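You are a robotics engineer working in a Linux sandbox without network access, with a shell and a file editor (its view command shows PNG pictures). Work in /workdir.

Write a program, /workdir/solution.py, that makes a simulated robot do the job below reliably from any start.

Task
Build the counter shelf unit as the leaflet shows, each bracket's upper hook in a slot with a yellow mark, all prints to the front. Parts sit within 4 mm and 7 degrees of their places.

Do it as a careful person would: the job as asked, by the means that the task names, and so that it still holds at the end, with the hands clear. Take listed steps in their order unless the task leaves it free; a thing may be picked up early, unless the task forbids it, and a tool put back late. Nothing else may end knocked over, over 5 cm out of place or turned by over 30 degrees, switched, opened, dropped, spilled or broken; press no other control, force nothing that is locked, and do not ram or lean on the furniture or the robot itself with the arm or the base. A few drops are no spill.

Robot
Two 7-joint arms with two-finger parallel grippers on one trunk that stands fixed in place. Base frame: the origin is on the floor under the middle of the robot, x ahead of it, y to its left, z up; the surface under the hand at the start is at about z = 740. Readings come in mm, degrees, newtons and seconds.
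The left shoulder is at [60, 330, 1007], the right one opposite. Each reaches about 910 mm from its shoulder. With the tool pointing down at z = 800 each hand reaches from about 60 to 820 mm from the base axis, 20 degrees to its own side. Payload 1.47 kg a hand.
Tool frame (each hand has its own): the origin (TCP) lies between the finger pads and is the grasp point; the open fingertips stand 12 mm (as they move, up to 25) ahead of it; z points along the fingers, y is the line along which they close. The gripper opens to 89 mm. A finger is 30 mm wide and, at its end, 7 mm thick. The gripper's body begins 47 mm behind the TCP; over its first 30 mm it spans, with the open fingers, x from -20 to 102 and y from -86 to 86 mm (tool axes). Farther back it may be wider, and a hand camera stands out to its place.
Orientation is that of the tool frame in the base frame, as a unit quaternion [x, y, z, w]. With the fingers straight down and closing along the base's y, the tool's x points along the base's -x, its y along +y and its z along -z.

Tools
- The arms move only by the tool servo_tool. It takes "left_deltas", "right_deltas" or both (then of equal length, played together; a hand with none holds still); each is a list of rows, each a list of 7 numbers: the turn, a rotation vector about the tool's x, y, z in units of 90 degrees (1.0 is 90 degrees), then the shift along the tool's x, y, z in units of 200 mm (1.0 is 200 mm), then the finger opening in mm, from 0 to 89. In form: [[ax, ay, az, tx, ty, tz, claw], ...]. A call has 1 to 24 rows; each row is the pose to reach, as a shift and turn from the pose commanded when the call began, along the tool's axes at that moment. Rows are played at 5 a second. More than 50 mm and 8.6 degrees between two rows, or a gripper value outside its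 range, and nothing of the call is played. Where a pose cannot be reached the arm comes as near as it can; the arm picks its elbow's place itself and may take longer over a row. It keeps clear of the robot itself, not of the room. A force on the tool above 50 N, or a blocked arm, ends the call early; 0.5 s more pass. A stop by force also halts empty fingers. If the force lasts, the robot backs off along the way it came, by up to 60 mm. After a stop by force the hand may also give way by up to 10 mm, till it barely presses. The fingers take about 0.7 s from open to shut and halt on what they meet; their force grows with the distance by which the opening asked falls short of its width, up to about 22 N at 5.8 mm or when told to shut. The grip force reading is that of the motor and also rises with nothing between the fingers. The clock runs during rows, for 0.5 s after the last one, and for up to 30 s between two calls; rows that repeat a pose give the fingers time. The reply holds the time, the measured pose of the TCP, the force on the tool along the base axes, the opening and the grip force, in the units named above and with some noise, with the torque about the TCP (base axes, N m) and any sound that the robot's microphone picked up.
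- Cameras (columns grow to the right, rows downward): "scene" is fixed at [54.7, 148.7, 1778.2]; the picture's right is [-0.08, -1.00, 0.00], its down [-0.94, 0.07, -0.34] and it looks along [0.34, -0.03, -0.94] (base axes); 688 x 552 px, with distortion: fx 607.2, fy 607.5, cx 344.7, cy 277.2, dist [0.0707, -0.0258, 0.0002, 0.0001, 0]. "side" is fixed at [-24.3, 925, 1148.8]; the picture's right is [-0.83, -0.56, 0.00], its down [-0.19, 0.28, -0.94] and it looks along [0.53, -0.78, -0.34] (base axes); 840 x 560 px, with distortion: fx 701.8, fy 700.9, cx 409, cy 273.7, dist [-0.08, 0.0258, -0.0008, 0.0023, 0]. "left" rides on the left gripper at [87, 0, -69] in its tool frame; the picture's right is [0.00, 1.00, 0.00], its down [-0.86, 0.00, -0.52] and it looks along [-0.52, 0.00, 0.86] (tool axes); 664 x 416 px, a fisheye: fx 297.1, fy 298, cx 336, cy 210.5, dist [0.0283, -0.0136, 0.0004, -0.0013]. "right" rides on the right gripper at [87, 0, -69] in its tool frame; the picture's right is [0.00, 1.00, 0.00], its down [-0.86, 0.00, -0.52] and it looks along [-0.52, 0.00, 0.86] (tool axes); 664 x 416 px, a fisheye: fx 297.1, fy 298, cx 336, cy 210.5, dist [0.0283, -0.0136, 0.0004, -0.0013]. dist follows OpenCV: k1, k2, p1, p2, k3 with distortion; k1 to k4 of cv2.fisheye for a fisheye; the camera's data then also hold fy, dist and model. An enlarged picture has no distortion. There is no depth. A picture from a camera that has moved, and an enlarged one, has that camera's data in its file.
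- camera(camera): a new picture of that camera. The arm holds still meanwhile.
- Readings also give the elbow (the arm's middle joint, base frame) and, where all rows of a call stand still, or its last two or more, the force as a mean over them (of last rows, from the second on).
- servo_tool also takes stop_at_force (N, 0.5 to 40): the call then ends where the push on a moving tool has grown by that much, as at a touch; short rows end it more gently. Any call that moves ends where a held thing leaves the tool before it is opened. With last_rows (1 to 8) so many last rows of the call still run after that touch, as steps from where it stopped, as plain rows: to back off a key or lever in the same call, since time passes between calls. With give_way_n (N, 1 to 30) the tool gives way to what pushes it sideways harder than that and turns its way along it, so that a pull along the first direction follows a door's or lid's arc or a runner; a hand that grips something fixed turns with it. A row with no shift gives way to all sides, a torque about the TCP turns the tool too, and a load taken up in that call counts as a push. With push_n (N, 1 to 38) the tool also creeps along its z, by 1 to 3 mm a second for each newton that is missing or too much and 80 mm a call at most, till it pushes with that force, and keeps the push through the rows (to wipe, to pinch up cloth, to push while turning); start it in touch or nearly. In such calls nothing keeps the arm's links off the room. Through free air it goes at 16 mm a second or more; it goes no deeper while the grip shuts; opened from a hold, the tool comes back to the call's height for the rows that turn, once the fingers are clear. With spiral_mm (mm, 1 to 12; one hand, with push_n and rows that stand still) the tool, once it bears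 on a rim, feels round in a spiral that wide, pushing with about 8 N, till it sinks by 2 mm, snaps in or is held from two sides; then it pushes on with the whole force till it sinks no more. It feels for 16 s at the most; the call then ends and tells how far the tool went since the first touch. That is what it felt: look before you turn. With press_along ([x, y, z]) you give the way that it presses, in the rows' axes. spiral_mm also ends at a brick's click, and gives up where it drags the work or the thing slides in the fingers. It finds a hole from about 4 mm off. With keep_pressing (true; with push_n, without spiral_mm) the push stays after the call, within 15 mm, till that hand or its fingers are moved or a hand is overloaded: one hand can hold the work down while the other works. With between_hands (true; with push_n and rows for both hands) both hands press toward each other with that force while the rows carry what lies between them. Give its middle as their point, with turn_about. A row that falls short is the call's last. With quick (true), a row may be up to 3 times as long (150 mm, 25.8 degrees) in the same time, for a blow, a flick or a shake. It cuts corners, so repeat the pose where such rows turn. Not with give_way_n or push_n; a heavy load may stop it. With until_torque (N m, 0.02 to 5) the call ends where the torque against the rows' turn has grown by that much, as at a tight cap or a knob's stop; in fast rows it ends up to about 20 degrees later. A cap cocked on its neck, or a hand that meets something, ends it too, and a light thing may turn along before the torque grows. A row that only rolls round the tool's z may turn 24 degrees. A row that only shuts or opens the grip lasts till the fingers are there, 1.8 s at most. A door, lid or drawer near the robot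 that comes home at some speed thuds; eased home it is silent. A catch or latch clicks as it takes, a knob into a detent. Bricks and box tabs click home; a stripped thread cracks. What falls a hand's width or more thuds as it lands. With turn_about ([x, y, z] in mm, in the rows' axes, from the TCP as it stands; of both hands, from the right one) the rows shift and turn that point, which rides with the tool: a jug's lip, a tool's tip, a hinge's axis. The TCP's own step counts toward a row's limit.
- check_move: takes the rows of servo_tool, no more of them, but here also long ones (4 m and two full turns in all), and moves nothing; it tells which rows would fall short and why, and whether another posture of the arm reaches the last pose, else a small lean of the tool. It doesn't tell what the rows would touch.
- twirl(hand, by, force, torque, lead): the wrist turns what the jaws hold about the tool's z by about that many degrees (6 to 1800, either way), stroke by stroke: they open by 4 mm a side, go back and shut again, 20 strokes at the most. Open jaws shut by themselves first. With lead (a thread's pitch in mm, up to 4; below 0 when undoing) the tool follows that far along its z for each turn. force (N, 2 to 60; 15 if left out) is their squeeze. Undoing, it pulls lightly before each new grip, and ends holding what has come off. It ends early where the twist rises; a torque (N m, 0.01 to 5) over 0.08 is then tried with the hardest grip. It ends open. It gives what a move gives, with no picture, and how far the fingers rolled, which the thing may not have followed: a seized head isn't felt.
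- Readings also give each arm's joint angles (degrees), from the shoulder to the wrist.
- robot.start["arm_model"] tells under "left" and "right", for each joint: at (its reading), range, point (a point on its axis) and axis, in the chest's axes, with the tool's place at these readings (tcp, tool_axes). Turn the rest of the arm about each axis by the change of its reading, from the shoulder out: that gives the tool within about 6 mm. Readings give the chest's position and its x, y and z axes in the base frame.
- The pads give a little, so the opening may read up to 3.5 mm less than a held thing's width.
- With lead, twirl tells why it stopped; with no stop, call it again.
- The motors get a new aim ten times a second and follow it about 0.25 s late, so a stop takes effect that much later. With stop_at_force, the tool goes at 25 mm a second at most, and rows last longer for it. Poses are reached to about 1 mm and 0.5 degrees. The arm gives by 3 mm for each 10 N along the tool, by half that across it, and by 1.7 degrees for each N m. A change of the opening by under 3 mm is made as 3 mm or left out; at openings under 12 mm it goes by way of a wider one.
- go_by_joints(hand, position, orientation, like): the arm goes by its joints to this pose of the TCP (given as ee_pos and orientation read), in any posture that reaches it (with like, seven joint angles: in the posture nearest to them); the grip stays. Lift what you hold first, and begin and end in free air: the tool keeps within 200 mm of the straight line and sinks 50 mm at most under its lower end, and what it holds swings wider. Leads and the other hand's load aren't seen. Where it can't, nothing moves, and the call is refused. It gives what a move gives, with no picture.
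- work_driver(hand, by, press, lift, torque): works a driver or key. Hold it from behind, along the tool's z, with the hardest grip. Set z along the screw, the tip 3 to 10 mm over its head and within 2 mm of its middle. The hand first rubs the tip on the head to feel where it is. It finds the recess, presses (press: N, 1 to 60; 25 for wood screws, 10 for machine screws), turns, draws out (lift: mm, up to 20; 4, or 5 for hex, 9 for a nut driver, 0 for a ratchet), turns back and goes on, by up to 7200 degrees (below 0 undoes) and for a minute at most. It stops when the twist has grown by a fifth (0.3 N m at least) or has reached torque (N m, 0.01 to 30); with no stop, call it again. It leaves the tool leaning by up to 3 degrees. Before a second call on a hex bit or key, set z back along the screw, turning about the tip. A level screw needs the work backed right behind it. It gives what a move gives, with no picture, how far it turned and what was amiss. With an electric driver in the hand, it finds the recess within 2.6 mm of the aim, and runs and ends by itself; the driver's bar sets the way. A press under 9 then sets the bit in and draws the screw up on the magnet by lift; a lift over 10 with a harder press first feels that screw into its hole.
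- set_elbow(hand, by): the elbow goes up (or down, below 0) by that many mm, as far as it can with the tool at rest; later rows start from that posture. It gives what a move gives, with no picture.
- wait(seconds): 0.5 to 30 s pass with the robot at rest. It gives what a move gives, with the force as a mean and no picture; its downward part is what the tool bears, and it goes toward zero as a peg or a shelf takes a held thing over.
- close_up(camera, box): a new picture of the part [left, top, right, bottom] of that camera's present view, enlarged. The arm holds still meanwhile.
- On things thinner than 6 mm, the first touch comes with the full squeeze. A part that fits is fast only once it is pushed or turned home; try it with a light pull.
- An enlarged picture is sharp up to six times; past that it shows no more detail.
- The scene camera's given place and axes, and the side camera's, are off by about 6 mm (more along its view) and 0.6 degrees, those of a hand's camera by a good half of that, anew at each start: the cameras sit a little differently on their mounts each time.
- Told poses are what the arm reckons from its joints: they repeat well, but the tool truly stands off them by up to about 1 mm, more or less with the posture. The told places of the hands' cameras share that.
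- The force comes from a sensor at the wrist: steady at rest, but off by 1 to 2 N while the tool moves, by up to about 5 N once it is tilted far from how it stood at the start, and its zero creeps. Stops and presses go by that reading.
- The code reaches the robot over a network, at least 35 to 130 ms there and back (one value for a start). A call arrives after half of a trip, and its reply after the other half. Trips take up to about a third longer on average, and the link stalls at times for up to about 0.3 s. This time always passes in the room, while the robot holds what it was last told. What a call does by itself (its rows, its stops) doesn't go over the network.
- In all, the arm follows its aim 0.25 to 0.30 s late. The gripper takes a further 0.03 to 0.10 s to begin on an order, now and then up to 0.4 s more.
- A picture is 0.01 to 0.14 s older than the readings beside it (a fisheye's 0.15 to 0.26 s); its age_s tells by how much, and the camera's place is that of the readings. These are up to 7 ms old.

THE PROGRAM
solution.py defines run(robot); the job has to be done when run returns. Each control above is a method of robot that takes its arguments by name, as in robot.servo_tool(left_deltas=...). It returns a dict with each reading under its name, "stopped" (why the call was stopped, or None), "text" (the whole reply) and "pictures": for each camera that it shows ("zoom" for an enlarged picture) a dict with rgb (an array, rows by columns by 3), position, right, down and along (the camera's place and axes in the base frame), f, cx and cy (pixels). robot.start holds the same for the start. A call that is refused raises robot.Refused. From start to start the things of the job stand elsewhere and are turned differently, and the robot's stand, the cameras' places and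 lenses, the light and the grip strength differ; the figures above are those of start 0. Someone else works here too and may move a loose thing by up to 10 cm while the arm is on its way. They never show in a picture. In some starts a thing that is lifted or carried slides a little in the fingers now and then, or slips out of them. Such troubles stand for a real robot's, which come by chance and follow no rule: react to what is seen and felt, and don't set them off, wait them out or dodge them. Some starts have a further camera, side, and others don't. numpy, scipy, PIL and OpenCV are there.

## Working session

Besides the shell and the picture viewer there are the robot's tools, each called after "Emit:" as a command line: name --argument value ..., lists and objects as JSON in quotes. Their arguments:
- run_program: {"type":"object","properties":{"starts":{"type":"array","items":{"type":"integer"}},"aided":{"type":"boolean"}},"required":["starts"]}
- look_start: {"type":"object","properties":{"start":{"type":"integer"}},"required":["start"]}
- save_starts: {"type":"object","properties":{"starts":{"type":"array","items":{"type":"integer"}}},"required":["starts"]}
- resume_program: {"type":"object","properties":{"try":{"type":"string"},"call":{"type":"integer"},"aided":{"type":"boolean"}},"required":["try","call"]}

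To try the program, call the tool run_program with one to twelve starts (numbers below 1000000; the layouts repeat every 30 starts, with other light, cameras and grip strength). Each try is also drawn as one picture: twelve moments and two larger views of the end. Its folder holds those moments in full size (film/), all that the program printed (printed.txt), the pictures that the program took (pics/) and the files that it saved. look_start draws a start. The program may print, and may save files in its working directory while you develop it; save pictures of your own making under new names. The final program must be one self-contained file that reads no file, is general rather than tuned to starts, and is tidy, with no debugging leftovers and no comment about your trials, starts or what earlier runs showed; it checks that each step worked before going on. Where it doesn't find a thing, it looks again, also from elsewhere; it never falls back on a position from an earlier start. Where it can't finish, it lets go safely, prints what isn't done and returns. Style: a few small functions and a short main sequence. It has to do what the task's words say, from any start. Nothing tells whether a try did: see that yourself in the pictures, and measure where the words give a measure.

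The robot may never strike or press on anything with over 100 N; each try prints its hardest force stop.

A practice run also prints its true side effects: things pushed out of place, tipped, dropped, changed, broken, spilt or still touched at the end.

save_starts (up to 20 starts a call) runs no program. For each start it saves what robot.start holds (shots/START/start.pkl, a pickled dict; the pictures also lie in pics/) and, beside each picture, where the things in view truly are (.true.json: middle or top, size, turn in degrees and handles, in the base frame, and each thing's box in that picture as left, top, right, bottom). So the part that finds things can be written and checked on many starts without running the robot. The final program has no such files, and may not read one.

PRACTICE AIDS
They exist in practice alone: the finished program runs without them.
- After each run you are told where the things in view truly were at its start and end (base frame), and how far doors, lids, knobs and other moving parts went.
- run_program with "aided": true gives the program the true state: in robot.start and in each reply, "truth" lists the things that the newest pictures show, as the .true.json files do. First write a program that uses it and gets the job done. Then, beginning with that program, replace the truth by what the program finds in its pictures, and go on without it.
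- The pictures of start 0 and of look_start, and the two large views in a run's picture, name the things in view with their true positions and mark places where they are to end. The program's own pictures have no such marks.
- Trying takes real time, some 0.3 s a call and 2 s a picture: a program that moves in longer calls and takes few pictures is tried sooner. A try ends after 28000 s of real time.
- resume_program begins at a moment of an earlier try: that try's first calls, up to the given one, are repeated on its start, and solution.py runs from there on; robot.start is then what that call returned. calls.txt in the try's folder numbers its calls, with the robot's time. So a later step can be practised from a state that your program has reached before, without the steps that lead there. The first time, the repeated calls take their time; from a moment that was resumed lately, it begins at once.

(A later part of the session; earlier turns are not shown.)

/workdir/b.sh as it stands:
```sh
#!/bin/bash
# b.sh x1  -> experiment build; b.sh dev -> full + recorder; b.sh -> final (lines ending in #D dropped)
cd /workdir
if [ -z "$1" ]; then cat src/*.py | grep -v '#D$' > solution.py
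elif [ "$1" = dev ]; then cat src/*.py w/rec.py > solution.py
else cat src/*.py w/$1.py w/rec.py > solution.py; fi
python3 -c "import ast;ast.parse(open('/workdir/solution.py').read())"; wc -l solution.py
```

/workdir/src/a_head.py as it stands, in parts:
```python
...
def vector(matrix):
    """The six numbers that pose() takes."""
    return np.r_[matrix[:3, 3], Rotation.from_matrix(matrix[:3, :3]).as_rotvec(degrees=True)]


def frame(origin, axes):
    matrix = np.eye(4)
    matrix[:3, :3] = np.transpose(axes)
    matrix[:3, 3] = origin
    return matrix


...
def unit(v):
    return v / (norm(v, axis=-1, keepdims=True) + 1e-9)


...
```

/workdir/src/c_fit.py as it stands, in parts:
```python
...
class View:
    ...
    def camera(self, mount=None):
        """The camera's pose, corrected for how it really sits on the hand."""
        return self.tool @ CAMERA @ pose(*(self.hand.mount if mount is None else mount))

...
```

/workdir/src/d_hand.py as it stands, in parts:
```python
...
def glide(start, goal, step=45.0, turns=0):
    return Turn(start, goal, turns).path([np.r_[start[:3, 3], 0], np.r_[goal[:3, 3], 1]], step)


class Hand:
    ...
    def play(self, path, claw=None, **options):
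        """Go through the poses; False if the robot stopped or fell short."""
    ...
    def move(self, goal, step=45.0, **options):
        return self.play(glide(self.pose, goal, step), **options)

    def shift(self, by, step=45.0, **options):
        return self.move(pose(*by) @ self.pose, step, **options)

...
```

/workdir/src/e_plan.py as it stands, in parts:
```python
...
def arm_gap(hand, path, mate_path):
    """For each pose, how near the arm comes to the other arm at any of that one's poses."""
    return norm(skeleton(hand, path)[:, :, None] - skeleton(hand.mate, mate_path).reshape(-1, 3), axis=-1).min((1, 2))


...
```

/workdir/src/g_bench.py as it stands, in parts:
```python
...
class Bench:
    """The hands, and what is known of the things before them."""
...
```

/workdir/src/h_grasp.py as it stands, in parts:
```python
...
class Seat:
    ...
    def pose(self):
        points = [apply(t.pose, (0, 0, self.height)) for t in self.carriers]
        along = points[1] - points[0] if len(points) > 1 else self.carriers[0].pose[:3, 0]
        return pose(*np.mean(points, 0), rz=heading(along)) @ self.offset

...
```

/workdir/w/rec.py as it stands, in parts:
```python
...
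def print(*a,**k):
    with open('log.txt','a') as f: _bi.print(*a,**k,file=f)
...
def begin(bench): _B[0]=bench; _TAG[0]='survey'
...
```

```bash
cd /workdir; cat src/i_work.py src/j_job.py
```

```text
# ---------------------------------------------------------------- taking and setting

FOUND = 0.45            # the share of its edges that a thing must show
SEATED = {"base": (1.5, 1.5, 0.8, 0.1, 0.1, 0.4), "upright": (1.2, 1.2, 0.8, 0.5, 0.5, 1.2), "shelf": (2, 2, 2, 1.5, 0.6, 0.7),
          "panel": (1.5, 1.5, 3, 0.6, 0.6, 0.5), "header": (2, 2, 3, 1.5, 1, 0.6), "bracket": (1.5, 1.5, 3, 2, 2, 3),
          "fence": (2, 1.5, 3, 2, 1, 0.6), "divider": (2, 1.5, 3, 2, 2, 1.5)}


def refit(thing, views, others, spread):
    """Move a thing to where the views show it, if they take in its place at all."""
    found = fit(thing, views, others, spread)
    note(thing, found, views)  #D
    if 0 < found.match < FOUND:
        raise Lost(f"the {thing.kind} is not where it was")
    thing.pose = found.pose


def inspect(bench, part):
    """Look at a loose part from both sides and settle which way round it is."""
    hand, others, views = bench.nearest_hand(part), hiders(part, bench.things()), []
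    for turn in (20, 200, -30, 150):
        if len(views) < 2:
            views += bench.close_ups(hand, part, [heading(part.pose[:3, 1]) + turn])
    middle = pose(*part.shape.bounds.mean(0))
    turns = (0, 90, 180, 270) if part.kind == "upright" else (0, 180)
    guesses = [Thing(part.kind, part.pose @ middle @ pose(rz=turn) @ inv(middle)) for turn in turns]
    spread = resting_spread(part, 4, 10 if part.kind == "upright" else 2)
    fits = [fit(guess, views, others, spread) for guess in guesses]
    print("  inspect", part.kind, [(round(t.match, 2), round(float(facing_front(t, views, others)), 2)) for t in fits])  #D
    part.pose = max(fits, key=lambda t: t.match + facing_front(t, views, others)).pose
    refit(part, views, others, resting_spread(part, 1, 1))
    if part.kind == "upright":
        part.marks = np.max([yellowness(part, view, others) for view in views], 0)
    part.inspected = True


def take(bench, hand, part, grasp):
    """Grip a loose part and lift it out."""
    def tool(up):
        return pose(z=up) @ part.pose @ grasp.pose

    hand.claw, hand.grasp, others = grasp.claw, grasp, hiders(part, bench.things())
    bench.go(hand, tool(70))
    refit(part, bench.peer(hand, part, part.corners()), others, resting_spread(part, 3, 1.5))
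    hand.close_in(tool(grasp.depth + 15))
    refit(Thing(part.kind, part.pose), [hand.look(part.corners())], others, resting_spread(part, 0.7, 0.5))
    if hand.move(tool(4), 4, stop_at_force=6):
        hand.move(tool(0), 2, stop_at_force=5)
    if norm(hand.pose[:3, 3] - tool(0)[:3, 3]) > 4:
        let_go(bench, hand)
        raise Trouble(f"the fingers did not get round the {part.kind}")
    if hand.stopped:
        hand.shift((0, 0, 1.5))
    hand.grip(0)
    off = vector(inv(hand.pose) @ tool(0)) * [1, 0, 1, 0, 1, 0]
    print("  gripped", hand.opening, hand.force, off)  #D
    if abs(hand.opening - grasp.width) > min(3, grasp.width / 2):
        let_go(bench, hand)
        raise Lost(f"the {part.kind} is not between the fingers")
    bench.loose.remove(part)
    hand.load, part.pose = part, pose(*off) @ inv(grasp.pose)
    rises = [pose(z=up) @ hand.pose for up in range(50, 260, 15)]
    load = apply(part.pose, skin(part.shape.boxes))
    clear = rises[np.argmax(crowding(hand, rises, load, bench.relief()) < 3)]
    if not hand.move(clear, 4, stop_at_force=12):
        let_go(bench, hand)
        raise Lost(f"the {part.kind} did not come along")


def let_go(bench, hand):
    """Open the fingers and rise until the hand is clear."""
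    hand.load = None
    hand.grip(hand.grasp.claw)
    poses = [pose(z=hand.grasp.depth + up) @ hand.pose for up in range(25, 140, 10)]
    merit = crowding(hand, poses, hand_points(hand.claw), bench.relief()).clip(1) + 5 * (strain(hand, poses) > 1)
    hand.move(poses[merit.argmin()], 5, stop_at_force=12)


def watch(bench, hand, seat):
    """See with the other hand how the part lies in the fingers, against its carriers; whether it has slid or turned."""
    part, things = hand.held()[0], bench.things()
    view = hand.mate.look(np.vstack([part.corners(), *map(seat.focus, seat.carriers)]))
    fits = [fit(c, [view], [part, *hiders(c, things)], (2, 2, 2, 0.05, 0.05, 0.05)) for c in seat.carriers]
    for c, found in zip(seat.carriers, fits):  #D
        note(c, found, [view], "ref")  #D
    errors = [found.middle() - c.middle() for c, found in zip(seat.carriers, fits) if found.match > FOUND]
    view.tool = pose(*-np.sum(errors, 0) / len(errors)) @ view.tool if errors else view.tool
    pinched = np.abs(hand.load.pose[1, :3]) > 0.7
    found = locate(part, [view], things, np.r_[np.where(pinched, 0.03, 1.6), np.where(pinched, 0.9, 0.02)])
    note(part, found, [view], "held")  #D
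    moved = found.match > FOUND and norm(found.corners() - part.corners(), axis=1).max() > 1.6
    if moved:
        hand.load.pose = inv(hand.pose) @ found.pose
    return moved


def line_up(hand, seat, turn):
    """Close in on the mouth of a seat in short steps, each of which takes out some of the sideways error."""
    mouth, out = seat.way[1, :3], unit(seat.way[0, :3] - seat.way[1, :3])
    hand.close_in(seat.tool(hand.load.pose, seat.way[1] + np.r_[14 * out, 0], turn), hand.load.pose[:3, 3])
    for gap in (10, 7, 4.5, 2, 0):
        off = mouth + gap * out - seat.reached(hand)
        if not seat.nudge(hand, 0.45 * off + 0.55 * (off @ out) * out, 1.5, 2.5):
            break
    print("   at", seat.reached(hand))  #D


def advance(hand, seat, last, stop):
    """Bring the load along one leg of a seat's way.  Where it meets a rim, tap round for the gap."""
    def left():
        return (stop[:3] - seat.reached(hand)) @ way

    way = unit(stop[:3] - last[:3])
    across, least, taps = np.linalg.svd(way[None])[2][1:], np.inf, 0
    while left() > 0 and taps < 8:
        if seat.nudge(hand, way * min(left(), 13), 1.0, 2.5) and left() > 1.5:
            seat.nudge(hand, way * left(), 4 if left() > 40 else 1.5, 5)
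        print("  felt", stop, "at", seat.reached(hand), hand.force)  #D
        if left() < 3.5 - min(stop[2], 0):
            break
        if left() < least - 2.5:
            least, middle, taps = left(), seat.reached(hand), 0
        taps += 1
        aside = 0.8 * taps ** 0.5 * np.array([np.cos(2.4 * taps), np.sin(2.4 * taps)])
        seat.nudge(hand, -2 * way, 2, 7)
        seat.nudge(hand, (aside + across @ (middle - seat.reached(hand))) @ across, 2, 4)
    return taps < 8


def feel_in(hand, seat):
    """Follow the seat's way in by touch, as far as the load goes."""
    for last, stop in zip(seat.way[1:], seat.way[2:]):
        if stop[3] != last[3]:
            pivot = seat.pose() @ pose(*seat.reached(hand))
            hand.move(pivot @ pose(ry=stop[3] - last[3]) @ inv(pivot) @ hand.pose, stop_at_force=7)
        if not advance(hand, seat, last, stop):
            break


def draw_out(hand, seat):
    for last, stop in zip(seat.way[::-1], seat.way[-2::-1]):
        advance(hand, seat, last, stop)


def put(bench, hand, seat):
    """Set what the hand holds into its seat, and let go only once it is seen to be home."""
    turn = setting_cost(hand, seat, hand.grasp, bench.relief())[1]
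    bench.go(hand, seat.tool(hand.load.pose, seat.way[0], turn))
    for carrier in seat.carriers:
        refit(carrier, bench.peer(hand, carrier, seat.focus(carrier)), hiders(carrier, bench.things()), SEATED[carrier.kind])
    bench.post_watcher(hand, [seat.tool(hand.load.pose, stop, turn) for stop in seat.way[[0, 1, -1]]])
    for _ in range(4):
        watch(bench, hand, seat)
        line_up(hand, seat, turn)
        if not watch(bench, hand, seat):
            feel_in(hand, seat)
            watch(bench, hand, seat)
            if np.all(np.abs(seat.reached(hand)) < (4, 4, 3.5)):
                break
        draw_out(hand, seat)
    else:
        raise Trouble(f"the {seat.name} does not go in")
    part, part.pose = hand.load, seat.pose()
    bench.built.append(part)
    let_go(bench, hand)
    bench.park(hand.mate)
    verify(bench, hand, seat, part)


def verify(bench, hand, seat, part):
    """Look at a part that was set.  If it is not home, it counts as loose again."""
    views = bench.peer(hand, part, part.corners())
    found = locate(part, views, hiders(part, bench.things()), SEATED[part.kind])
    note(part, found, views, "seated")  #D
    off, part.pose = vector(inv(part.pose) @ found.pose), found.pose
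    if found.match > FOUND and np.all(np.abs(off) < (6, 4, 4, 6, 4, 4)):
        seat.part = part
        return
    bench.loose.append(bench.built.pop())
    raise (Trouble if found.match > FOUND else Lost)(f"the {seat.name} is not in its place")


def fetch(bench, seat):
    """Get a part for the seat into a hand, looked over and held so that it can be set."""
    while True:
        cost, *plan = direct_plan(bench, [t for t in bench.loose if t.kind == seat.kind], seat)
        if cost == np.inf:
            raise Lost(f"no {seat.kind} is within reach")
        part, hand, grasp, _ = plan
        if part.inspected or seat.kind in ("panel", "divider"):
            break
        inspect(bench, part)
    print(" plan", hand.name, round(cost, 1), vector(grasp.pose))  #D
    take(bench, hand, part, grasp)


def fill(bench, seat):
    """Fill a seat; after any trouble, try again, with a new look round if something has gone astray."""
    astray = False
    for attempt in range(6):
        try:
            if astray:
                count_parts(bench, bench.overview(35 * (attempt % 3 - 1)))
                print([(t.kind[:3], round(t.match, 2), t.middle().round()) for t in bench.things()])  #D
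            if not bench.holder():
                fetch(bench, seat)
            return put(bench, bench.holder(), seat)
        except Trouble as trouble:
            print(f"{seat.name}: {trouble}")
            astray = isinstance(trouble, Lost)
            for hand in bench.hands:
                hand.shunned += [] if astray else [hand.pose]
                if hand.pose[2, 3] < TABLE + 150:
                    hand.shift((0, 0, 50), 5, stop_at_force=12)
    raise Trouble(f"the {seat.name} could not be set")

# ---------------------------------------------------------------- the job

def marked_slots(posts):
    marked = SLOTS[np.maximum(*[post.marks for post in posts]) > 0.8]
    if len(marked) != 2:
        raise Trouble("the two yellow marks are not to be seen")
    return marked


def leaflet(bench):
    """The seats in the leaflet's order; each is worked out once those before it are filled."""
    def drop(depth):
        return [(0, 0, depth + 28, 0), (0, 0, depth + 3, 0), (0, 0, -4, 0)]

    base = bench.built[0]
    yield Seat("bottom fence", [base], pose(0, -104.9, 23), drop(12))
    sockets = [Seat(f"{name} upright", [base], pose(side * POST, 0, FLOOR), drop(35))
               for side, name in zip(SIDES, ("left", "right"))]
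    yield from sockets
    posts = [seat.part for seat in sockets]
    for name, depth in (("lower", 197), ("upper", 100)):
        way = [(0, 0, depth + up, 1.6) for up in (30, 6, -20)] + [(0, 0, -4, 0)]
        yield Seat(f"{name} panel", posts, pose(z=-depth), way, POST_TOP)
    for name, slot in zip(("lower", "upper"), marked_slots(posts)):
        for side, post in zip(("left", "right"), posts):
            way = [(-38, 0, 7.4, 0), (-12, 0, 7.4, 0), (1.2, 0, 7.4, 0), (1.2, 0, -4, 0)]
            yield Seat(f"{name} {side} bracket", [post], pose(0, -10, 5.8, rz=90), way, slot)
        shelf = Seat(f"{name} shelf", posts, pose(0, -57.7, -6.2), [(0, -20, 38, 0), (0, 0, 15, 0), (0, 0, -4, 0)], slot)
        yield shelf
        yield Seat(f"{name} fence", [shelf.part], pose(0, -40.9, 17.4), drop(13))
        for side, x in (("left", -35), ("right", 35)):
            yield Seat(f"{name} {side} divider", [shelf.part], pose(x, 2.5, 18, rz=90), drop(12))
    yield Seat("header", posts, pose(z=-12), drop(12), POST_TOP)


def run(robot):
    bench = Bench(robot)
    begin(bench)  #D
    take_stock(bench)
    for seat in leaflet(bench):
        mark(bench, seat)  #D
        fill(bench, seat)
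    for hand in bench.hands:
        bench.park(hand)
```

```bash
cd /workdir; echo ------; cat w/rec.py; echo ------; cat w/vf.py; echo -----; cat w/res.py; cat w/st.py; cat w/aid.py
```

```text
------

# ---- dev recorder
import pickle as _pk, time as _tm, builtins as _bi, traceback as _tb
def print(*a,**k):
    with open('log.txt','a') as f: _bi.print(*a,**k,file=f)
np.set_printoptions(precision=2,suppress=True,linewidth=200)
_LOG=[]; _TRUTH=[None]; _TAG=['']; _FITS=[]; _B=[None]
_look0=Hand.look
def _look(self,at=None):
    v=_look0(self,at); v.index=len(_LOG)
    _LOG.append(dict(pic={k:x for k,x in v.picture.items() if k!='rgb'},hand=self.name,tool=v.tool,opening=self.opening,blocks=list(v.blocks),mload=(self.mate.load.kind,self.mate.pose@self.mate.load.pose) if self.mate.load else None,mount=self.mount.copy(),joints=self.joints,tag=_TAG[0],truth=_TRUTH[0],load=(self.load.kind,self.load.pose) if self.load else None,call=SPY.n))
    _pk.dump(_LOG,open('views.pkl','wb')); return v
Hand.look=_look
def note(thing,found,views,tag=''):
    print('  fit',tag,thing.kind,'%.2f'%found.match,vector(inv(thing.pose)@found.pose),'v',[v.index for v in views])
    _FITS.append(dict(kind=thing.kind,before=thing.pose,after=found.pose,match=found.match,views=[v.index for v in views],tools=[v.tool for v in views],tag=tag,seat=_TAG[0],things=[(t.kind,t.pose) for t in _B[0].things() if t is not thing]))
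    _pk.dump(_FITS,open('fits.pkl','wb'))
def begin(bench): _B[0]=bench; _TAG[0]='survey'
def mark(bench,seat):
    _TAG[0]=seat.name
    if seat.name=='bottom fence': print([(t.kind[:3],round(t.match,2)) for t in bench.things()],[h.mount for h in bench.hands])
    print('==',seat.name,'call',SPY.n,'t',SPY.time,'cpu %.0f'%_tm.process_time())
    st=lambda L:[(t.kind,t.pose,t.inspected,t.marks) for t in L]
    _pk.dump(dict(call=SPY.n,start=dict(arm_model=SPY.start['arm_model'],pictures={h.name:{k:x for k,x in h.lens.items() if k!='rgb'} for h in bench.hands}),loose=st(bench.loose),built=st(bench.built),fixed=st(bench.fixed),area=bench.area,hands=[(h.mount,h.claw) for h in bench.hands]),open('state_%s.pkl'%seat.name.replace(' ','_'),'wb'))
class _Spy:
    def __init__(s,r): s.r=r; s.start=r.start; s.Refused=r.Refused; s.n=0; s.time=0
    def __getattr__(s,k):
        f=getattr(s.r,k)
        def g(**kw):
            r=f(**kw); s.n+=1; s.kw=kw; s.time=r.get('time',s.time); s.last=r
            if r.get('truth'): _TRUTH[0]=r['truth']
            if r.get('stopped'): print('   [%d] stop: %s'%(s.n,r['stopped'][:80]))
            return r
        return g
_run0=run
def run(robot):
    global SPY
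    SPY=_Spy(robot); t=_tm.time(); c=_tm.process_time()
    _pk.dump(robot.start.get('truth'),open('truth.pkl','wb'))
    try: _run0(SPY)
    except Exception as e: print(_tb.format_exc()[-900:]); _bi.print('EXC',_TAG[0],repr(e)[:150])
    finally: print('calls',SPY.n,'sim',SPY.time,'real %.0f cpu %.0f'%(_tm.time()-t,_tm.process_time()-c))
cv2.setNumThreads(1)
try:
    import ctypes as _ct
        _d=_ct.CDLL(_l)
        for _n in ('openblas_set_num_threads','scipy_openblas_set_num_threads64_','scipy_openblas_set_num_threads','openblas_set_num_threads64_'):
            if hasattr(_d,_n): getattr(_d,_n)(1)
except Exception: pass
------
"""vf.py run start fitidx,fitidx.. [scale] : draws fits"""
exec(open('/workdir/w/dev.py').read())
def loadrun(run,s):
    V,H=runviews(run,s); d=glob.glob(f'/workdir/runs/{run:03d}_start{s}')[0]
    for v in V: H[v.log['hand']].mount=v.log['mount']
    return V,pickle.load(open(d+'/fits.pkl','rb'))
def show(V,F,idx,out='pics/vf.png',cols=3,scale=.8,which='after'):
    ims=[]
    for k in idx:
        f=F[k]; t=Thing(f['kind'],f[which]); o=hiders(t,[Thing(*x) for x in f['things']]); o=[x for x in o if x is not RACK or f['tag']=='']
        for i in f['views']:
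            v=V[i]; v.tool=f['tools'][f['views'].index(i)] if 'tools' in f else v.tool
            im=draw(v,[t],o,gain=1.5)
            cv2.putText(im,'%d v%d %s %.2f'%(k,i,f['kind'],f['match']),(5,18),0,.6,(0,255,255),2); ims.append(im)
    grid(ims,out,cols,scale)
if __name__=='__main__':
    V,F=loadrun(int(sys.argv[1]),int(sys.argv[2]))
    if len(sys.argv)<4:
        for k,f in enumerate(F): print(k,f['seat'],f['tag'],f['kind'],'%.2f'%f['match'],f['views'])
    else: show(V,F,[int(k) for k in sys.argv[3].split(',')],scale=float(sys.argv[4]) if len(sys.argv)>4 else .8)
-----
"""res.py RUN START seat_name [xN] : dev build that resumes at the mark of that seat"""
import sys,pickle,glob,base64,zlib,numpy as np,subprocess
run,s,name=int(sys.argv[1]),int(sys.argv[2]),sys.argv[3]; D=f'/workdir/runs/{run:03d}_start{s}'
d=pickle.load(open(f'{D}/state_{name}.pkl','rb'))
if 'start' not in d:
    st=pickle.load(open(f'/workdir/shots/{s%30}/start.pkl','rb')); V=pickle.load(open(D+'/views.pkl','rb'))
    d['start']=dict(arm_model=st['arm_model'],pictures={h:next(v['pic'] for v in V if v['hand']==h) for h in('left','right')})
def plain(x):
    if isinstance(x,np.ndarray): return ('A',x.tolist())
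    if isinstance(x,np.generic): return x.item()
    if isinstance(x,dict): return {k:plain(v) for k,v in x.items()}
    if isinstance(x,(list,tuple)): return [plain(v) for v in x]
    return x
src=''.join(open(f).read() for f in sorted(glob.glob('/workdir/src/*.py')))
src+=f'''
_STATE={plain(d)!r}
def _un(x):
    if isinstance(x,tuple): return np.array(x[1])
    if isinstance(x,dict): return {{k:_un(v) for k,v in x.items()}}
    if isinstance(x,list): return [_un(v) for v in x]
    return x
def restore(robot):
    d=_un(_STATE); st=dict(robot.start); st.update(d['start']); robot.n=d['call']
    for p in st['pictures'].values(): p['rgb']=np.zeros((416,664,3),np.uint8)
    st['stopped']=None; robot.start=st; b=Bench(robot)
    def mk(L):
        out=[]
        for k,p,i,m in L:
            t=Thing(k,p); t.inspected,t.marks=i,m; out.append(t)
        return out
    b.loose,b.built,b.fixed,b.area=mk(d['loose']),mk(d['built']),mk(d['fixed']),d['area']
    for h,(m,c) in zip(b.hands,d['hands']): h.mount,h.claw=m,c
    begin(b); it=leaflet(b)
    for t in b.built[1:]+[None]:
        seat=next(it); seat.part=t
    return b,seat,it
UNTIL={sys.argv[5].replace('_',' ') if len(sys.argv)>5 else None!r}
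def run(robot):
    bench,seat,rest=restore(robot)
    for seat in itertools.chain([seat],rest):
        if seat.name==UNTIL: break
        mark(bench,seat); fill(bench,seat)
    else:
        for hand in bench.hands: bench.park(hand)
'''
if len(sys.argv)>4 and sys.argv[4]!='-': src+=open(f'/workdir/w/{sys.argv[4]}.py').read()
open('/workdir/solution.py','w').write(src+open('/workdir/w/rec.py').read()); compile(open('/workdir/solution.py').read(),'s','exec')
print('resume',D.split('/')[-1],'call',d['call'])
__name__='x'
exec(open('/workdir/w/vf.py').read())
class Rb: pass
def state(run,s,name):
    r=Rb(); r.start=pickle.load(open(f'/workdir/shots/{s%30}/start.pkl','rb')); b=Bench(r)
    d=pickle.load(open(f'/workdir/runs/{run:03d}_start{s}/state_{name}.pkl','rb'))
    def mk(L):
        out=[]
        for k,p,i,m in L:
            t=Thing(k,p); t.inspected,t.marks=i,m; out.append(t)
        return out
    b.loose,b.built,b.fixed,b.area=mk(d['loose']),mk(d['built']),mk(d['fixed']),d['area']
    for h,(m,c) in zip(b.hands,d['hands']): h.mount,h.claw=m,c
    it=leaflet(b)
    for t in b.built[1:]+[None]:
        seat=next(it); seat.part=t
    return b,seat
"""truth -> Things (dev only)"""
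KIND={'shelf base':'base','slotted upright':'upright','back panel':'panel','shelf bracket':'bracket','shelf divider':'divider','metal shelf':'shelf','price fence':'fence'}
def thing_of(t):
    k=KIND.get(t['name'],'header' if 'header' in t['name'] else None)
    if k is None: return None
    P=pose(*t['centre'],rz=t['yaw']+(90 if k=='bracket' else 0))
    T=Thing(k,P@pose(*-SHAPES[k].bounds.mean(0))); T.truth=t; return T
def layout_truth(s):
    out=[]
    for f in glob.glob(f'/workdir/shots/{s%30}/pics/*.true.json')+glob.glob(f'/workdir/shots/{s%30}/*.true.json'):
        d=json.load(open(f)); d=d if isinstance(d,list) else d.get('things',d)
        for t in d:
            if not any(o['name']==t['name'] and norm(np.subtract(o['centre'],t['centre']))<3 for o in out): out.append(t)
    return out
```

```bash
cd /workdir; ls w runs pics | head -150; cat w/plan30.py; df -h . | tail -1; du -sh runs
```

```text
pics:
a.png
a.txt
b.png
b.txt
g1.png
g2.png
k30.pkl
k33.pkl
k37.pkl
k43.pkl
k44.pkl
k48.pkl
k51.pkl
k52.pkl
k53.pkl
k58.pkl
m1.png
m2.pkl
m30.pkl
m43.pkl
m58.pkl
p1.txt
p2.txt
t.png
vf.png
vf12.png
vf19.png

runs:
003_start0
004_start2
005_start2
006_start2
007_start2
008_start2
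009_start2
010_start2
011_start0
011_start1
011_start4
011_start5
012_start2
013_start1
013_start2
014_start2
015_start30
015_start33
015_start37
015_start43
015_start44
015_start48
015_start51
015_start52
015_start53
015_start58
016_start2
016_start30
016_start43
016_start58
017_start0
018_start12
018_start19
018_start2
018_start5
019_start12
019_start19
019_start2
019_start5
020_start12
020_start19
020_start2
020_start5
021_start19
022_start12
022_start19
022_start2
022_start5
023_start61
023_start63
023_start64
023_start66
023_start67
023_start68
023_start69
023_start70
023_start82
023_start85
024_start63
025_start63
026_start110
027_start100
027_start101
027_start104
027_start105
027_start106
027_start107
027_start114
027_start93
027_start97
027_start98
027_start99

w:
aid.py
ba.py
cam.py
d_base.py
d_base2.py
d_base3.py
d_shelf.py
dev.py
dims.py
e1.py
e2.py
e3.py
e4.py
e5.py
e6.py
g1.py
lg.sh
m.py
m1.png
m1.py
m2.png
mont.py
p1.py
p2.py
plan30.py
rec.py
res.py
slide.py
st.py
t1.py
t2.py
t3.py
top0.png
top1.png
tr.py
upr.py
vf.py
x1.py
x2.py
x3.py
x4.py
x5.py
x6.py
x7.py
xlib.py
exec(open('/workdir/w/dev.py').read()); exec(open('/workdir/w/aid.py').read())
import time
class Rb: pass
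def marked_slots(p): return 104,192
def make(s):
    r=Rb(); r.start=pickle.load(open(f'/workdir/shots/{s}/start.pkl','rb')); b=Bench(r)
    T=[thing_of(t) for t in layout_truth(s)]
    f=[t for t in T if t.kind=='fence'][0]; T+=[Thing('fence',f.pose@pose(y=d)) for d in (-43,43)]
    b.built=[t for t in T if t.kind=='base']; b.loose=[t for t in T if t.kind!='base']; m=b.built[0].middle()
    x=max(m[0]+150,max(t.corners()[:,0].max() for t in T if abs(t.middle()[1]-m[1])<230)+10)
    b.fixed=[Thing('leaflet',pose(x,m[1],740,rz=-90))]; b.area=np.vstack([t.corners() for t in T]+[[(0,-400,0),(0,400,0)]]); return b
if __name__=='__main__':
  for s in map(int,sys.argv[1].split(',')):
    b=make(s); line=''; t0=time.time()
    for seat in leaflet(b):
        parts=[t for t in b.loose if t.kind==seat.kind]
        if parts:
            p=direct_plan(b,parts,seat)
            if p[0]<np.inf: line+=' %s%s%.0f'%(seat.kind[0],p[2].name[0].upper(),p[0]); b.loose.remove(p[1])
            else:
                r=b.relief(); line+=' [%s set %s]'%(seat.name,['%.0f'%min(setting_cost(h,seat,g,r)[0] for g in grasps_from_above(seat.kind)) for h in b.hands]); b.loose.remove(parts[0])
        else:
            r=b.relief(); line+=' hdr%s'%(['%.0f'%min(setting_cost(h,seat,g,r)[0] for g in grasps_from_above(seat.kind)) for h in b.hands])
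        seat.part=Thing(seat.kind,seat.pose()); b.built.append(seat.part)
    print(s,'%d'%heading(b.built[0].pose[:2,0]),line,'%.0fs'%(time.time()-t0),flush=True)
/dev/vda        252G  4.6G   77G   6% /
2.9G	runs
```

```bash
cd /workdir; cat > w/x8.py <<'EOF'

def run(robot):
    bench=Bench(robot); begin(bench); L,R=bench.hands
    for hand in bench.hands: hand.shift((0,0,1130-hand.pose[2,3]))
    def tool(p,z,x): 
        z=unit(np.array(z,float)); x=unit(np.array(x,float)); return frame(p,[x,np.cross(z,x),z])
    def jump(h,T):
        h.play(glide(h.pose,T))
        print(' jump',h.name,vector(inv(T)@h.pose),h.stopped,h.joints)
    for name,(zl,xl,zr,xr,dx,cl) in dict(
        v90=((0,-1,-1),(1,0,0),(0,1,-1),(1,0,0),45,30),
        v90b=((0,-1,-1),(1,0,0),(0,1,-1),(1,0,0),0,66),
        v60=((0,-1,-1.73),(1,0,0),(0,1,-1.73),(1,0,0),70,3),
        v180=((0,-1,0),(0,0,1),(0,1,0),(0,0,1),40,3)).items():
        P=np.array([400,0,1050.])
        TL=tool(P,zl,xl)@pose(z=-22); TR=tool(P+[dx,0,0],zr,xr)@pose(z=-25)
        L.claw,R.claw=cl,16
        jump(L,TL@pose(z=-100)); jump(R,TR@pose(z=-100)); jump(L,TL)
        for back in (60,40,20,10,0):
            ok=R.move(TR@pose(z=-back),5,stop_at_force=4)
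            print(name,back,ok,vector(inv(TR)@R.pose),R.stopped,R.force,'gap',arm_gap(R,R.pose,L.pose), SPY.last['text'][:200].replace('\n',' ') if not ok else '')
        robot.camera(camera='scene')
        jump(R,TR@pose(z=-100)); jump(L,TL@pose(z=-100))
EOF
./b.sh x8
```

```text
1446 solution.py
```

Emit:
run_program --starts '[0]'

```text
start 0: the program ran to its end; ended at 53 s after 47 calls; force stops 0; side effects: none; picture: runs/028_start0/film.png
truly, at the start (base frame, mm): shelf base middle [544.0, 154.0, 761.0], turned 8.0 degrees; slotted upright middle [651.0, -86.0, 856.0], turned 101.0 degrees; back panel middle [418.0, -147.0, 794.0], turned -90.0 degrees; slotted upright middle [655.0, -214.0, 856.0], turned -4.0 degrees; back panel middle [473.0, -147.0, 794.0], turned -90.0 degrees; shelf bracket middle [303.0, 199.0, 765.0], turned -95.0 degrees; shelf divider middle [318.0, 230.0, 764.0], turned -5.0 degrees; shelf bracket middle [298.0, 137.0, 765.0], turned -95.0 degrees; shelf divider middle [313.0, 168.0, 764.0], turned -5.0 degrees; metal shelf middle [292.0, 381.0, 757.0], turned -94.0 degrees; price fence middle [322.0, -147.0, 761.0], turned -90.0 degrees; shelf bracket middle [293.0, 76.0, 765.0], turned -95.0 degrees; shelf divider middle [308.0, 106.0, 764.0], turned -5.0 degrees; shelf bracket middle [288.0, 14.0, 765.0], turned -95.0 degrees; shelf divider middle [303.0, 44.0, 764.0], turned -5.0 degrees; metal shelf middle [460.0, 406.0, 757.0], turned -91.0 degrees
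truly, at the end (base frame, mm): shelf base middle [544.0, 154.0, 761.0], turned 8.0 degrees; slotted upright middle [651.0, -86.0, 856.0], turned 101.0 degrees; back panel middle [418.0, -147.0, 794.0], turned -90.0 degrees; slotted upright middle [655.0, -214.0, 856.0], turned -4.0 degrees; back panel middle [473.0, -147.0, 794.0], turned -90.0 degrees; shelf bracket middle [303.0, 199.0, 765.0], turned -95.0 degrees; shelf divider middle [318.0, 230.0, 764.0], turned -5.0 degrees; shelf bracket middle [298.0, 137.0, 765.0], turned -95.0 degrees; shelf divider middle [313.0, 168.0, 764.0], turned -5.0 degrees; metal shelf middle [292.0, 381.0, 757.0], turned -94.0 degrees; price fence middle [322.0, -147.0, 761.0], turned -90.0 degrees; shelf bracket middle [293.0, 76.0, 765.0], turned -95.0 degrees; shelf divider middle [308.0, 106.0, 764.0], turned -5.0 degrees; shelf bracket middle [288.0, 14.0, 765.0], turned -95.0 degrees; shelf divider middle [303.0, 44.0, 764.0], turned -5.0 degrees; metal shelf middle [460.0, 406.0, 757.0], turned -91.0 degrees
```

```bash
cd /workdir; cat runs/028_start0/log.txt; cat w/dev.py; python3 -c "
from PIL import Image
import glob
f=sorted(glob.glob('runs/028_start0/pics/*scene.png')); print(f)
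im=Image.new('RGB',(688*2,552*2))
for k,x in enumerate(f[-4:]): im.paste(Image.open(x),(688*(k%2),552*(k//2)))
im.save('pics/a.png')"
```

```text
 jump left [ 0.6  -0.42  0.66  0.08  0.    0.  ] None [49.4, -29.6, -26.4, 127.6, 31.4, 62.8, 13.3]
 jump right [ -7.6   34.65 -26.75 -18.28  54.49  87.05] None [160.4, -83.3, -34.4, 107.4, -87.4, 143.8, -175.1]
 jump left [ 0.2  -0.14 -0.49 -0.03  0.17  0.19] None [54.5, -21.6, -23.1, 133.5, 40.5, 48.2, 8.1]
v90 60 False [  -7.5    35.5  -126.32  -18.24   54.66   87.06] None [0.1 0.1 0. ] gap [166.42] time: 14.8 left_ee_pos: [399.8, 15.9, 1065.8] left_orientation: [0.924, -0.001, 0.002, 0.384] left_force: [1.0, -1.4, 0.5] left_ft_torque: [0.2, 0.12, -0.1] left_opening: 30.0 left_finger_force: 0.0 l
v90 40 False [  -8.5    35.78 -124.77  -18.41   54.3    86.61] None [-0.1  0.1 -0.1] gap [164.88] time: 15.6 left_ee_pos: [399.9, 15.8, 1065.9] left_orientation: [0.924, -0.001, 0.002, 0.384] left_force: [0.8, -1.5, 0.5] left_ft_torque: [0.21, 0.1, -0.08] left_opening: 30.0 left_finger_force: 0.0 
v90 20 False [  -8.5    36.27 -124.13  -18.37   54.48   86.7 ] None [0.  0.1 0.1] gap [164.48] time: 16.5 left_ee_pos: [399.9, 15.9, 1065.9] left_orientation: [0.924, -0.001, 0.002, 0.384] left_force: [0.8, -1.2, 0.6] left_ft_torque: [0.2, 0.1, -0.09] left_opening: 30.0 left_finger_force: 0.0 l
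v90 10 False [  -8.7    37.05 -123.35  -18.96   53.76   86.41] None [-0.1  0.  -0.1] gap [164.01] time: 17.3 left_ee_pos: [399.9, 15.9, 1065.9] left_orientation: [0.924, -0.001, 0.002, 0.384] left_force: [1.1, -1.1, 0.6] left_ft_torque: [0.2, 0.13, -0.12] left_opening: 30.0 left_finger_force: 0.2 
v90 0 False [  -8.9    38.04 -122.36  -18.79   53.91   86.41] None [-0.2  0.   0. ] gap [163.43] time: 18.1 left_ee_pos: [399.9, 15.9, 1065.9] left_orientation: [0.924, -0.001, 0.002, 0.384] left_force: [0.9, -1.3, 0.7] left_ft_torque: [0.22, 0.11, -0.09] left_opening: 30.0 left_finger_force: 0.0
 jump right [ -8.9   37.97 -22.29 -18.83  53.75  86.39] None [165.1, -87.4, -31.2, 108.2, -91.4, 148.9, -175.4]
 jump left [-0.2  -0.35 -0.68 -0.13  0.32  0.13] None [49.8, -30.2, -26.7, 127.9, 31.0, 62.4, 13.6]
 jump left [-0.3   0.57  0.24 -0.03 -0.06 -0.15] None [50.0, -29.8, -26.8, 127.5, 31.2, 62.8, 13.8]
 jump right [ 36.1   37.97 -22.29 -18.83  53.75  86.39] None [165.1, -87.4, -31.2, 108.2, -91.3, 148.9, -175.4]
 jump left [ 0.5   0.14  0.79  0.08 -0.04  0.11] None [55.2, -21.4, -23.7, 133.3, 40.3, 48.3, 8.4]
v90b 60 False [  36.1    38.11 -122.43  -18.92   53.81   86.49] None [0.  0.  0.1] gap [162.73] time: 24.2 left_ee_pos: [399.5, 15.3, 1065.0] left_orientation: [0.924, -0.001, 0.0, 0.382] left_force: [0.7, -1.2, 0.7] left_ft_torque: [0.2, 0.09, -0.08] left_opening: 66.0 left_finger_force: 0.1 le
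v90b 40 False [  36.3    39.17 -121.51  -18.8    53.8    86.47] None [ 0.   0.  -0.1] gap [162.34] time: 25.1 left_ee_pos: [399.5, 15.4, 1065.1] left_orientation: [0.924, -0.001, 0.0, 0.382] left_force: [0.9, -1.5, 0.7] left_ft_torque: [0.23, 0.1, -0.1] left_opening: 66.0 left_finger_force: 0.0 lef
v90b 20 False [  36.3    39.88 -120.66  -19.21   53.56   86.57] None [0.1 0.  0. ] gap [161.84] time: 25.9 left_ee_pos: [399.5, 15.4, 1065.1] left_orientation: [0.924, -0.001, 0.0, 0.382] left_force: [0.9, -1.7, 0.6] left_ft_torque: [0.25, 0.11, -0.11] left_opening: 66.0 left_finger_force: 0.1 l
v90b 10 False [  35.5    40.45 -120.1   -19.33   53.47   86.72] None [ 0.2  0.1 -0.1] gap [161.37] time: 26.7 left_ee_pos: [399.5, 15.4, 1065.1] left_orientation: [0.924, -0.001, 0.0, 0.382] left_force: [1.0, -1.6, 0.8] left_ft_torque: [0.25, 0.12, -0.11] left_opening: 66.0 left_finger_force: 0.0 l
v90b 0 False [  35.6    40.45 -120.1   -19.21   53.44   86.63] None [0.1 0.  0. ] gap [161.39] time: 27.5 left_ee_pos: [399.5, 15.4, 1065.1] left_orientation: [0.924, -0.001, 0.0, 0.382] left_force: [1.1, -1.7, 0.8] left_ft_torque: [0.27, 0.12, -0.12] left_opening: 66.0 left_finger_force: 0.0 l
 jump right [ 35.5   40.45 -20.1  -19.21  53.44  86.63] None [165.0, -87.8, -31.3, 108.4, -90.8, 148.8, -174.9]
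 jump left [-0.8  -0.71 -0.33  0.08  0.11  0.04] None [49.9, -30.2, -26.8, 127.8, 30.8, 62.7, 13.7]
 jump left [ 0.5   0.14  0.46 -0.1  -0.3  -0.2 ] None [49.0, -21.5, -19.1, 114.1, 20.1, 71.7, 26.4]
 jump right [-34.5   76.73  -4.83  -8.5   41.61  92.39] None [165.6, -88.2, -30.8, 108.4, -91.4, 149.6, -175.0]
 jump left [ 0.1   0.69 -1.17 -0.1  -0.06  0.22] None [50.6, -16.7, -15.7, 124.4, 24.2, 56.2, 23.8]
v60 60 False [ -34.4    76.56 -104.73   -8.51   41.6    92.31] None [-0.1  0.1  0.1] gap [156.06] time: 33.8 left_ee_pos: [400.2, 11.3, 1070.0] left_orientation: [0.966, -0.003, 0.0, 0.258] left_force: [0.7, -1.1, 0.3] left_ft_torque: [0.17, 0.1, -0.05] left_opening: 2.3 left_finger_force: 0.0 lef
v60 40 False [ -33.7    77.12 -103.55   -8.85   41.25   92.12] None [ 0.1 -0.1  0.2] gap [155.69] time: 34.6 left_ee_pos: [400.2, 11.3, 1070.1] left_orientation: [0.966, -0.003, 0.0, 0.258] left_force: [0.5, -1.0, 0.1] left_ft_torque: [0.15, 0.07, -0.04] left_opening: 2.3 left_finger_force: 0.0 le
v60 20 False [ -33.9    78.38 -101.97   -8.85   41.25   92.12] None [-0.1  0.   0.3] gap [155.25] time: 35.4 left_ee_pos: [400.2, 11.3, 1070.1] left_orientation: [0.966, -0.003, 0.0, 0.258] left_force: [0.7, -1.0, 0.2] left_ft_torque: [0.15, 0.1, -0.06] left_opening: 2.3 left_finger_force: 0.1 lef
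v60 10 False [ -33.9    78.19 -102.09   -8.85   41.25   92.12] None [-0.2  0.1  0.3] gap [155.23] time: 36.2 left_ee_pos: [400.2, 11.3, 1070.1] left_orientation: [0.966, -0.003, 0.0, 0.258] left_force: [0.5, -1.1, 0.3] left_ft_torque: [0.16, 0.07, -0.04] left_opening: 2.3 left_finger_force: 0.1 le
v60 0 False [ -33.9    78.19 -102.09   -8.85   41.25   92.12] None [-0.2 -0.1  0.4] gap [155.23] time: 37.1 left_ee_pos: [400.2, 11.3, 1070.1] left_orientation: [0.966, -0.003, 0.0, 0.258] left_force: [0.6, -1.1, 0.0] left_ft_torque: [0.15, 0.09, -0.05] left_opening: 2.3 left_finger_force: 0.1 le
 jump right [-33.9   78.19  -2.09  -8.85  41.25  92.12] None [165.4, -88.6, -31.1, 108.7, -91.3, 149.2, -175.3]
 jump left [ 0.2  -0.85  0.58  0.12 -0.06  0.22] None [49.3, -21.8, -19.3, 114.5, 19.5, 71.3, 26.3]
 jump left [-0.3   1.    1.    0.23 -0.    0.  ] None [84.6, -86.2, -81.1, 155.0, 9.0, 29.9, -89.3]
 jump right [  71.     -4.2    -6.2  -123.7    30.79  119.67] None [165.3, -88.5, -31.1, 108.7, -91.2, 149.2, -175.3]
 jump left [ 0.9  -0.6  -0.2  -0.23  0.    0.  ] None [106.7, -85.4, -81.0, 153.5, 10.2, 9.7, -90.2]
v180 60 False [  71.     -4.2  -106.2  -123.7    30.79  119.67] None [0.1 0.4 0.1] gap [172.29] time: 46.9 left_ee_pos: [400.4, 22.3, 1050.9] left_orientation: [-0.499, 0.501, -0.499, -0.501] left_force: [2.0, -2.3, 1.6] left_ft_torque: [0.23, 0.02, -0.3] left_opening: 2.3 left_finger_force: 0.1
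v180 40 False [  71.     -4.2  -106.2  -123.7    30.79  119.67] None [0.2 0.2 0.1] gap [172.29] time: 47.7 left_ee_pos: [400.5, 22.3, 1050.9] left_orientation: [0.5, -0.5, 0.5, 0.5] left_force: [2.1, -2.1, 1.6] left_ft_torque: [0.23, 0.02, -0.31] left_opening: 2.3 left_finger_force: 0.1 left_joi
v180 20 False [  71.     -4.2  -106.2  -123.7    30.79  119.67] None [0.1 0.4 0.1] gap [172.29] time: 48.5 left_ee_pos: [400.4, 22.3, 1050.9] left_orientation: [0.5, -0.5, 0.5, 0.501] left_force: [2.1, -2.2, 1.5] left_ft_torque: [0.22, 0.02, -0.32] left_opening: 2.3 left_finger_force: 0.0 left_j
v180 10 False [  71.     -4.2  -106.2  -123.7    30.79  119.67] None [0.2 0.3 0.1] gap [172.29] time: 49.3 left_ee_pos: [400.5, 22.3, 1050.9] left_orientation: [0.5, -0.5, 0.5, 0.5] left_force: [2.2, -2.0, 1.6] left_ft_torque: [0.23, 0.02, -0.34] left_opening: 2.3 left_finger_force: 0.0 left_joi
v180 0 False [  71.     -4.2  -106.2  -123.7    30.79  119.67] None [ 0.2  0.3 -0.1] gap [172.29] time: 50.1 left_ee_pos: [400.5, 22.3, 1050.9] left_orientation: [-0.5, 0.501, -0.499, -0.5] left_force: [2.1, -2.1, 1.9] left_ft_torque: [0.29, 0.01, -0.32] left_opening: 2.3 left_finger_force: 0.1 le
 jump right [  71.     -4.2    -6.2  -123.7    30.79  119.67] None [165.3, -88.5, -31.1, 108.7, -91.2, 149.2, -175.2]
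 jump left [-0.1   0.6   0.7   0.23 -0.    0.  ] None [84.7, -86.3, -81.2, 154.8, 8.7, 30.0, -89.0]
calls 47 sim 53.0 real 32 cpu 0
"""offline helpers: exec the src files and wrap recorded pictures"""
import sys,glob,json,pickle,re,numpy as np,cv2
np.set_printoptions(precision=2,suppress=True,linewidth=200)
for f in sorted(glob.glob('/workdir/src/*.py')): exec(compile(open(f).read(),f,'exec'))
def loadpic(path):
    p=json.load(open(path[:-4]+'.json')); p['rgb']=cv2.imread(path)[:,:,::-1].copy(); return p
class FakeHand:
    def __init__(s,m=None): s.mount=np.zeros(6) if m is None else np.array(m,float)
def toldframe(p): return frame(p['position'],[p[k] for k in('right','down','along')])
def oldview(run,n,base,hand,opening=89):
    g=lambda n:loadpic(glob.glob(f'/workdir/runs/{run:03d}_*/pics/{n:03d}_*.png')[0])
    return View(g(n),hand,toldframe(g(base))@inv(CAMERA),opening)
def draw(view,things,others=(),scale=1,gain=1.0,hand=False):
    im=view.picture['rgb'][:,:,::-1].astype(float); im=(255*(im/255)**(1/gain)).astype(np.uint8)
    im=cv2.resize(im,None,fx=scale,fy=scale,interpolation=cv2.INTER_CUBIC)
    for t in things:
        e=apply(t.pose,t.shape.edges).mean(1); s=view.sees(e,[*things,*others]); uv=(view.project(e[s])+.5)*scale-.5
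        for u,v in uv: cv2.circle(im,(int(u*16),int(v*16)),int(12*max(1,scale**.5)),(255,0,255) if t.kind in('header',) else (0,255,0),-1,cv2.LINE_AA,4)
    if hand:
        for b in view.blocks[0][1]:
            for a,c in wires(*b.T):
                uv=(view.project(apply(view.tool,np.linspace(a,c,12)))+.5)*scale-.5
                cv2.polylines(im,[np.clip(uv,-5000,5000).astype(np.int32)],False,(0,255,255),1)
    return im
def grid(ims,out,cols=3,scale=1):
    h=max(i.shape[0] for i in ims); w=max(i.shape[1] for i in ims); rows=(len(ims)+cols-1)//cols
    M=np.zeros((rows*h,cols*w,3),np.uint8)
    for k,i in enumerate(ims): M[k//cols*h:k//cols*h+i.shape[0],k%cols*w:k%cols*w+i.shape[1]]=i
    cv2.imwrite(out,cv2.resize(M,None,fx=scale,fy=scale,interpolation=cv2.INTER_AREA))
def runviews(run,start=None,use='tcp'):
    d=glob.glob(f'/workdir/runs/{run:03d}_start{"*" if start is None else start}')[0]
    L=pickle.load(open(d+'/views.pkl','rb')); files=[f for f in sorted(glob.glob(d+'/pics/*.png'),key=lambda f:int(f.split('/')[-1].split('_')[0])) if not f.split('/')[-1].startswith('000_')]
    H={'left':FakeHand(),'right':FakeHand()}; out=[]
    for l,f in list(zip(L,files))[:globals().get("NMAX")]:
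        p=dict(l['pic']); p['rgb']=cv2.imread(f)[:,:,::-1].copy(); H[l['hand']].name=l['hand']
        v=View(p,H[l['hand']],l['tool'],l.get('blocks') or [(l['tool'],finger_boxes(l['opening']))]); v.log=l; v.tag=l['tag']; v.file=f
        if use=='cam': v.tool=toldframe(p)@inv(CAMERA)
        out.append(v)
    return out,H
['runs/028_start0/pics/000_scene.png', 'runs/028_start0/pics/015_scene.png', 'runs/028_start0/pics/027_scene.png', 'runs/028_start0/pics/039_scene.png', 'runs/028_start0/pics/052_scene.png']
```

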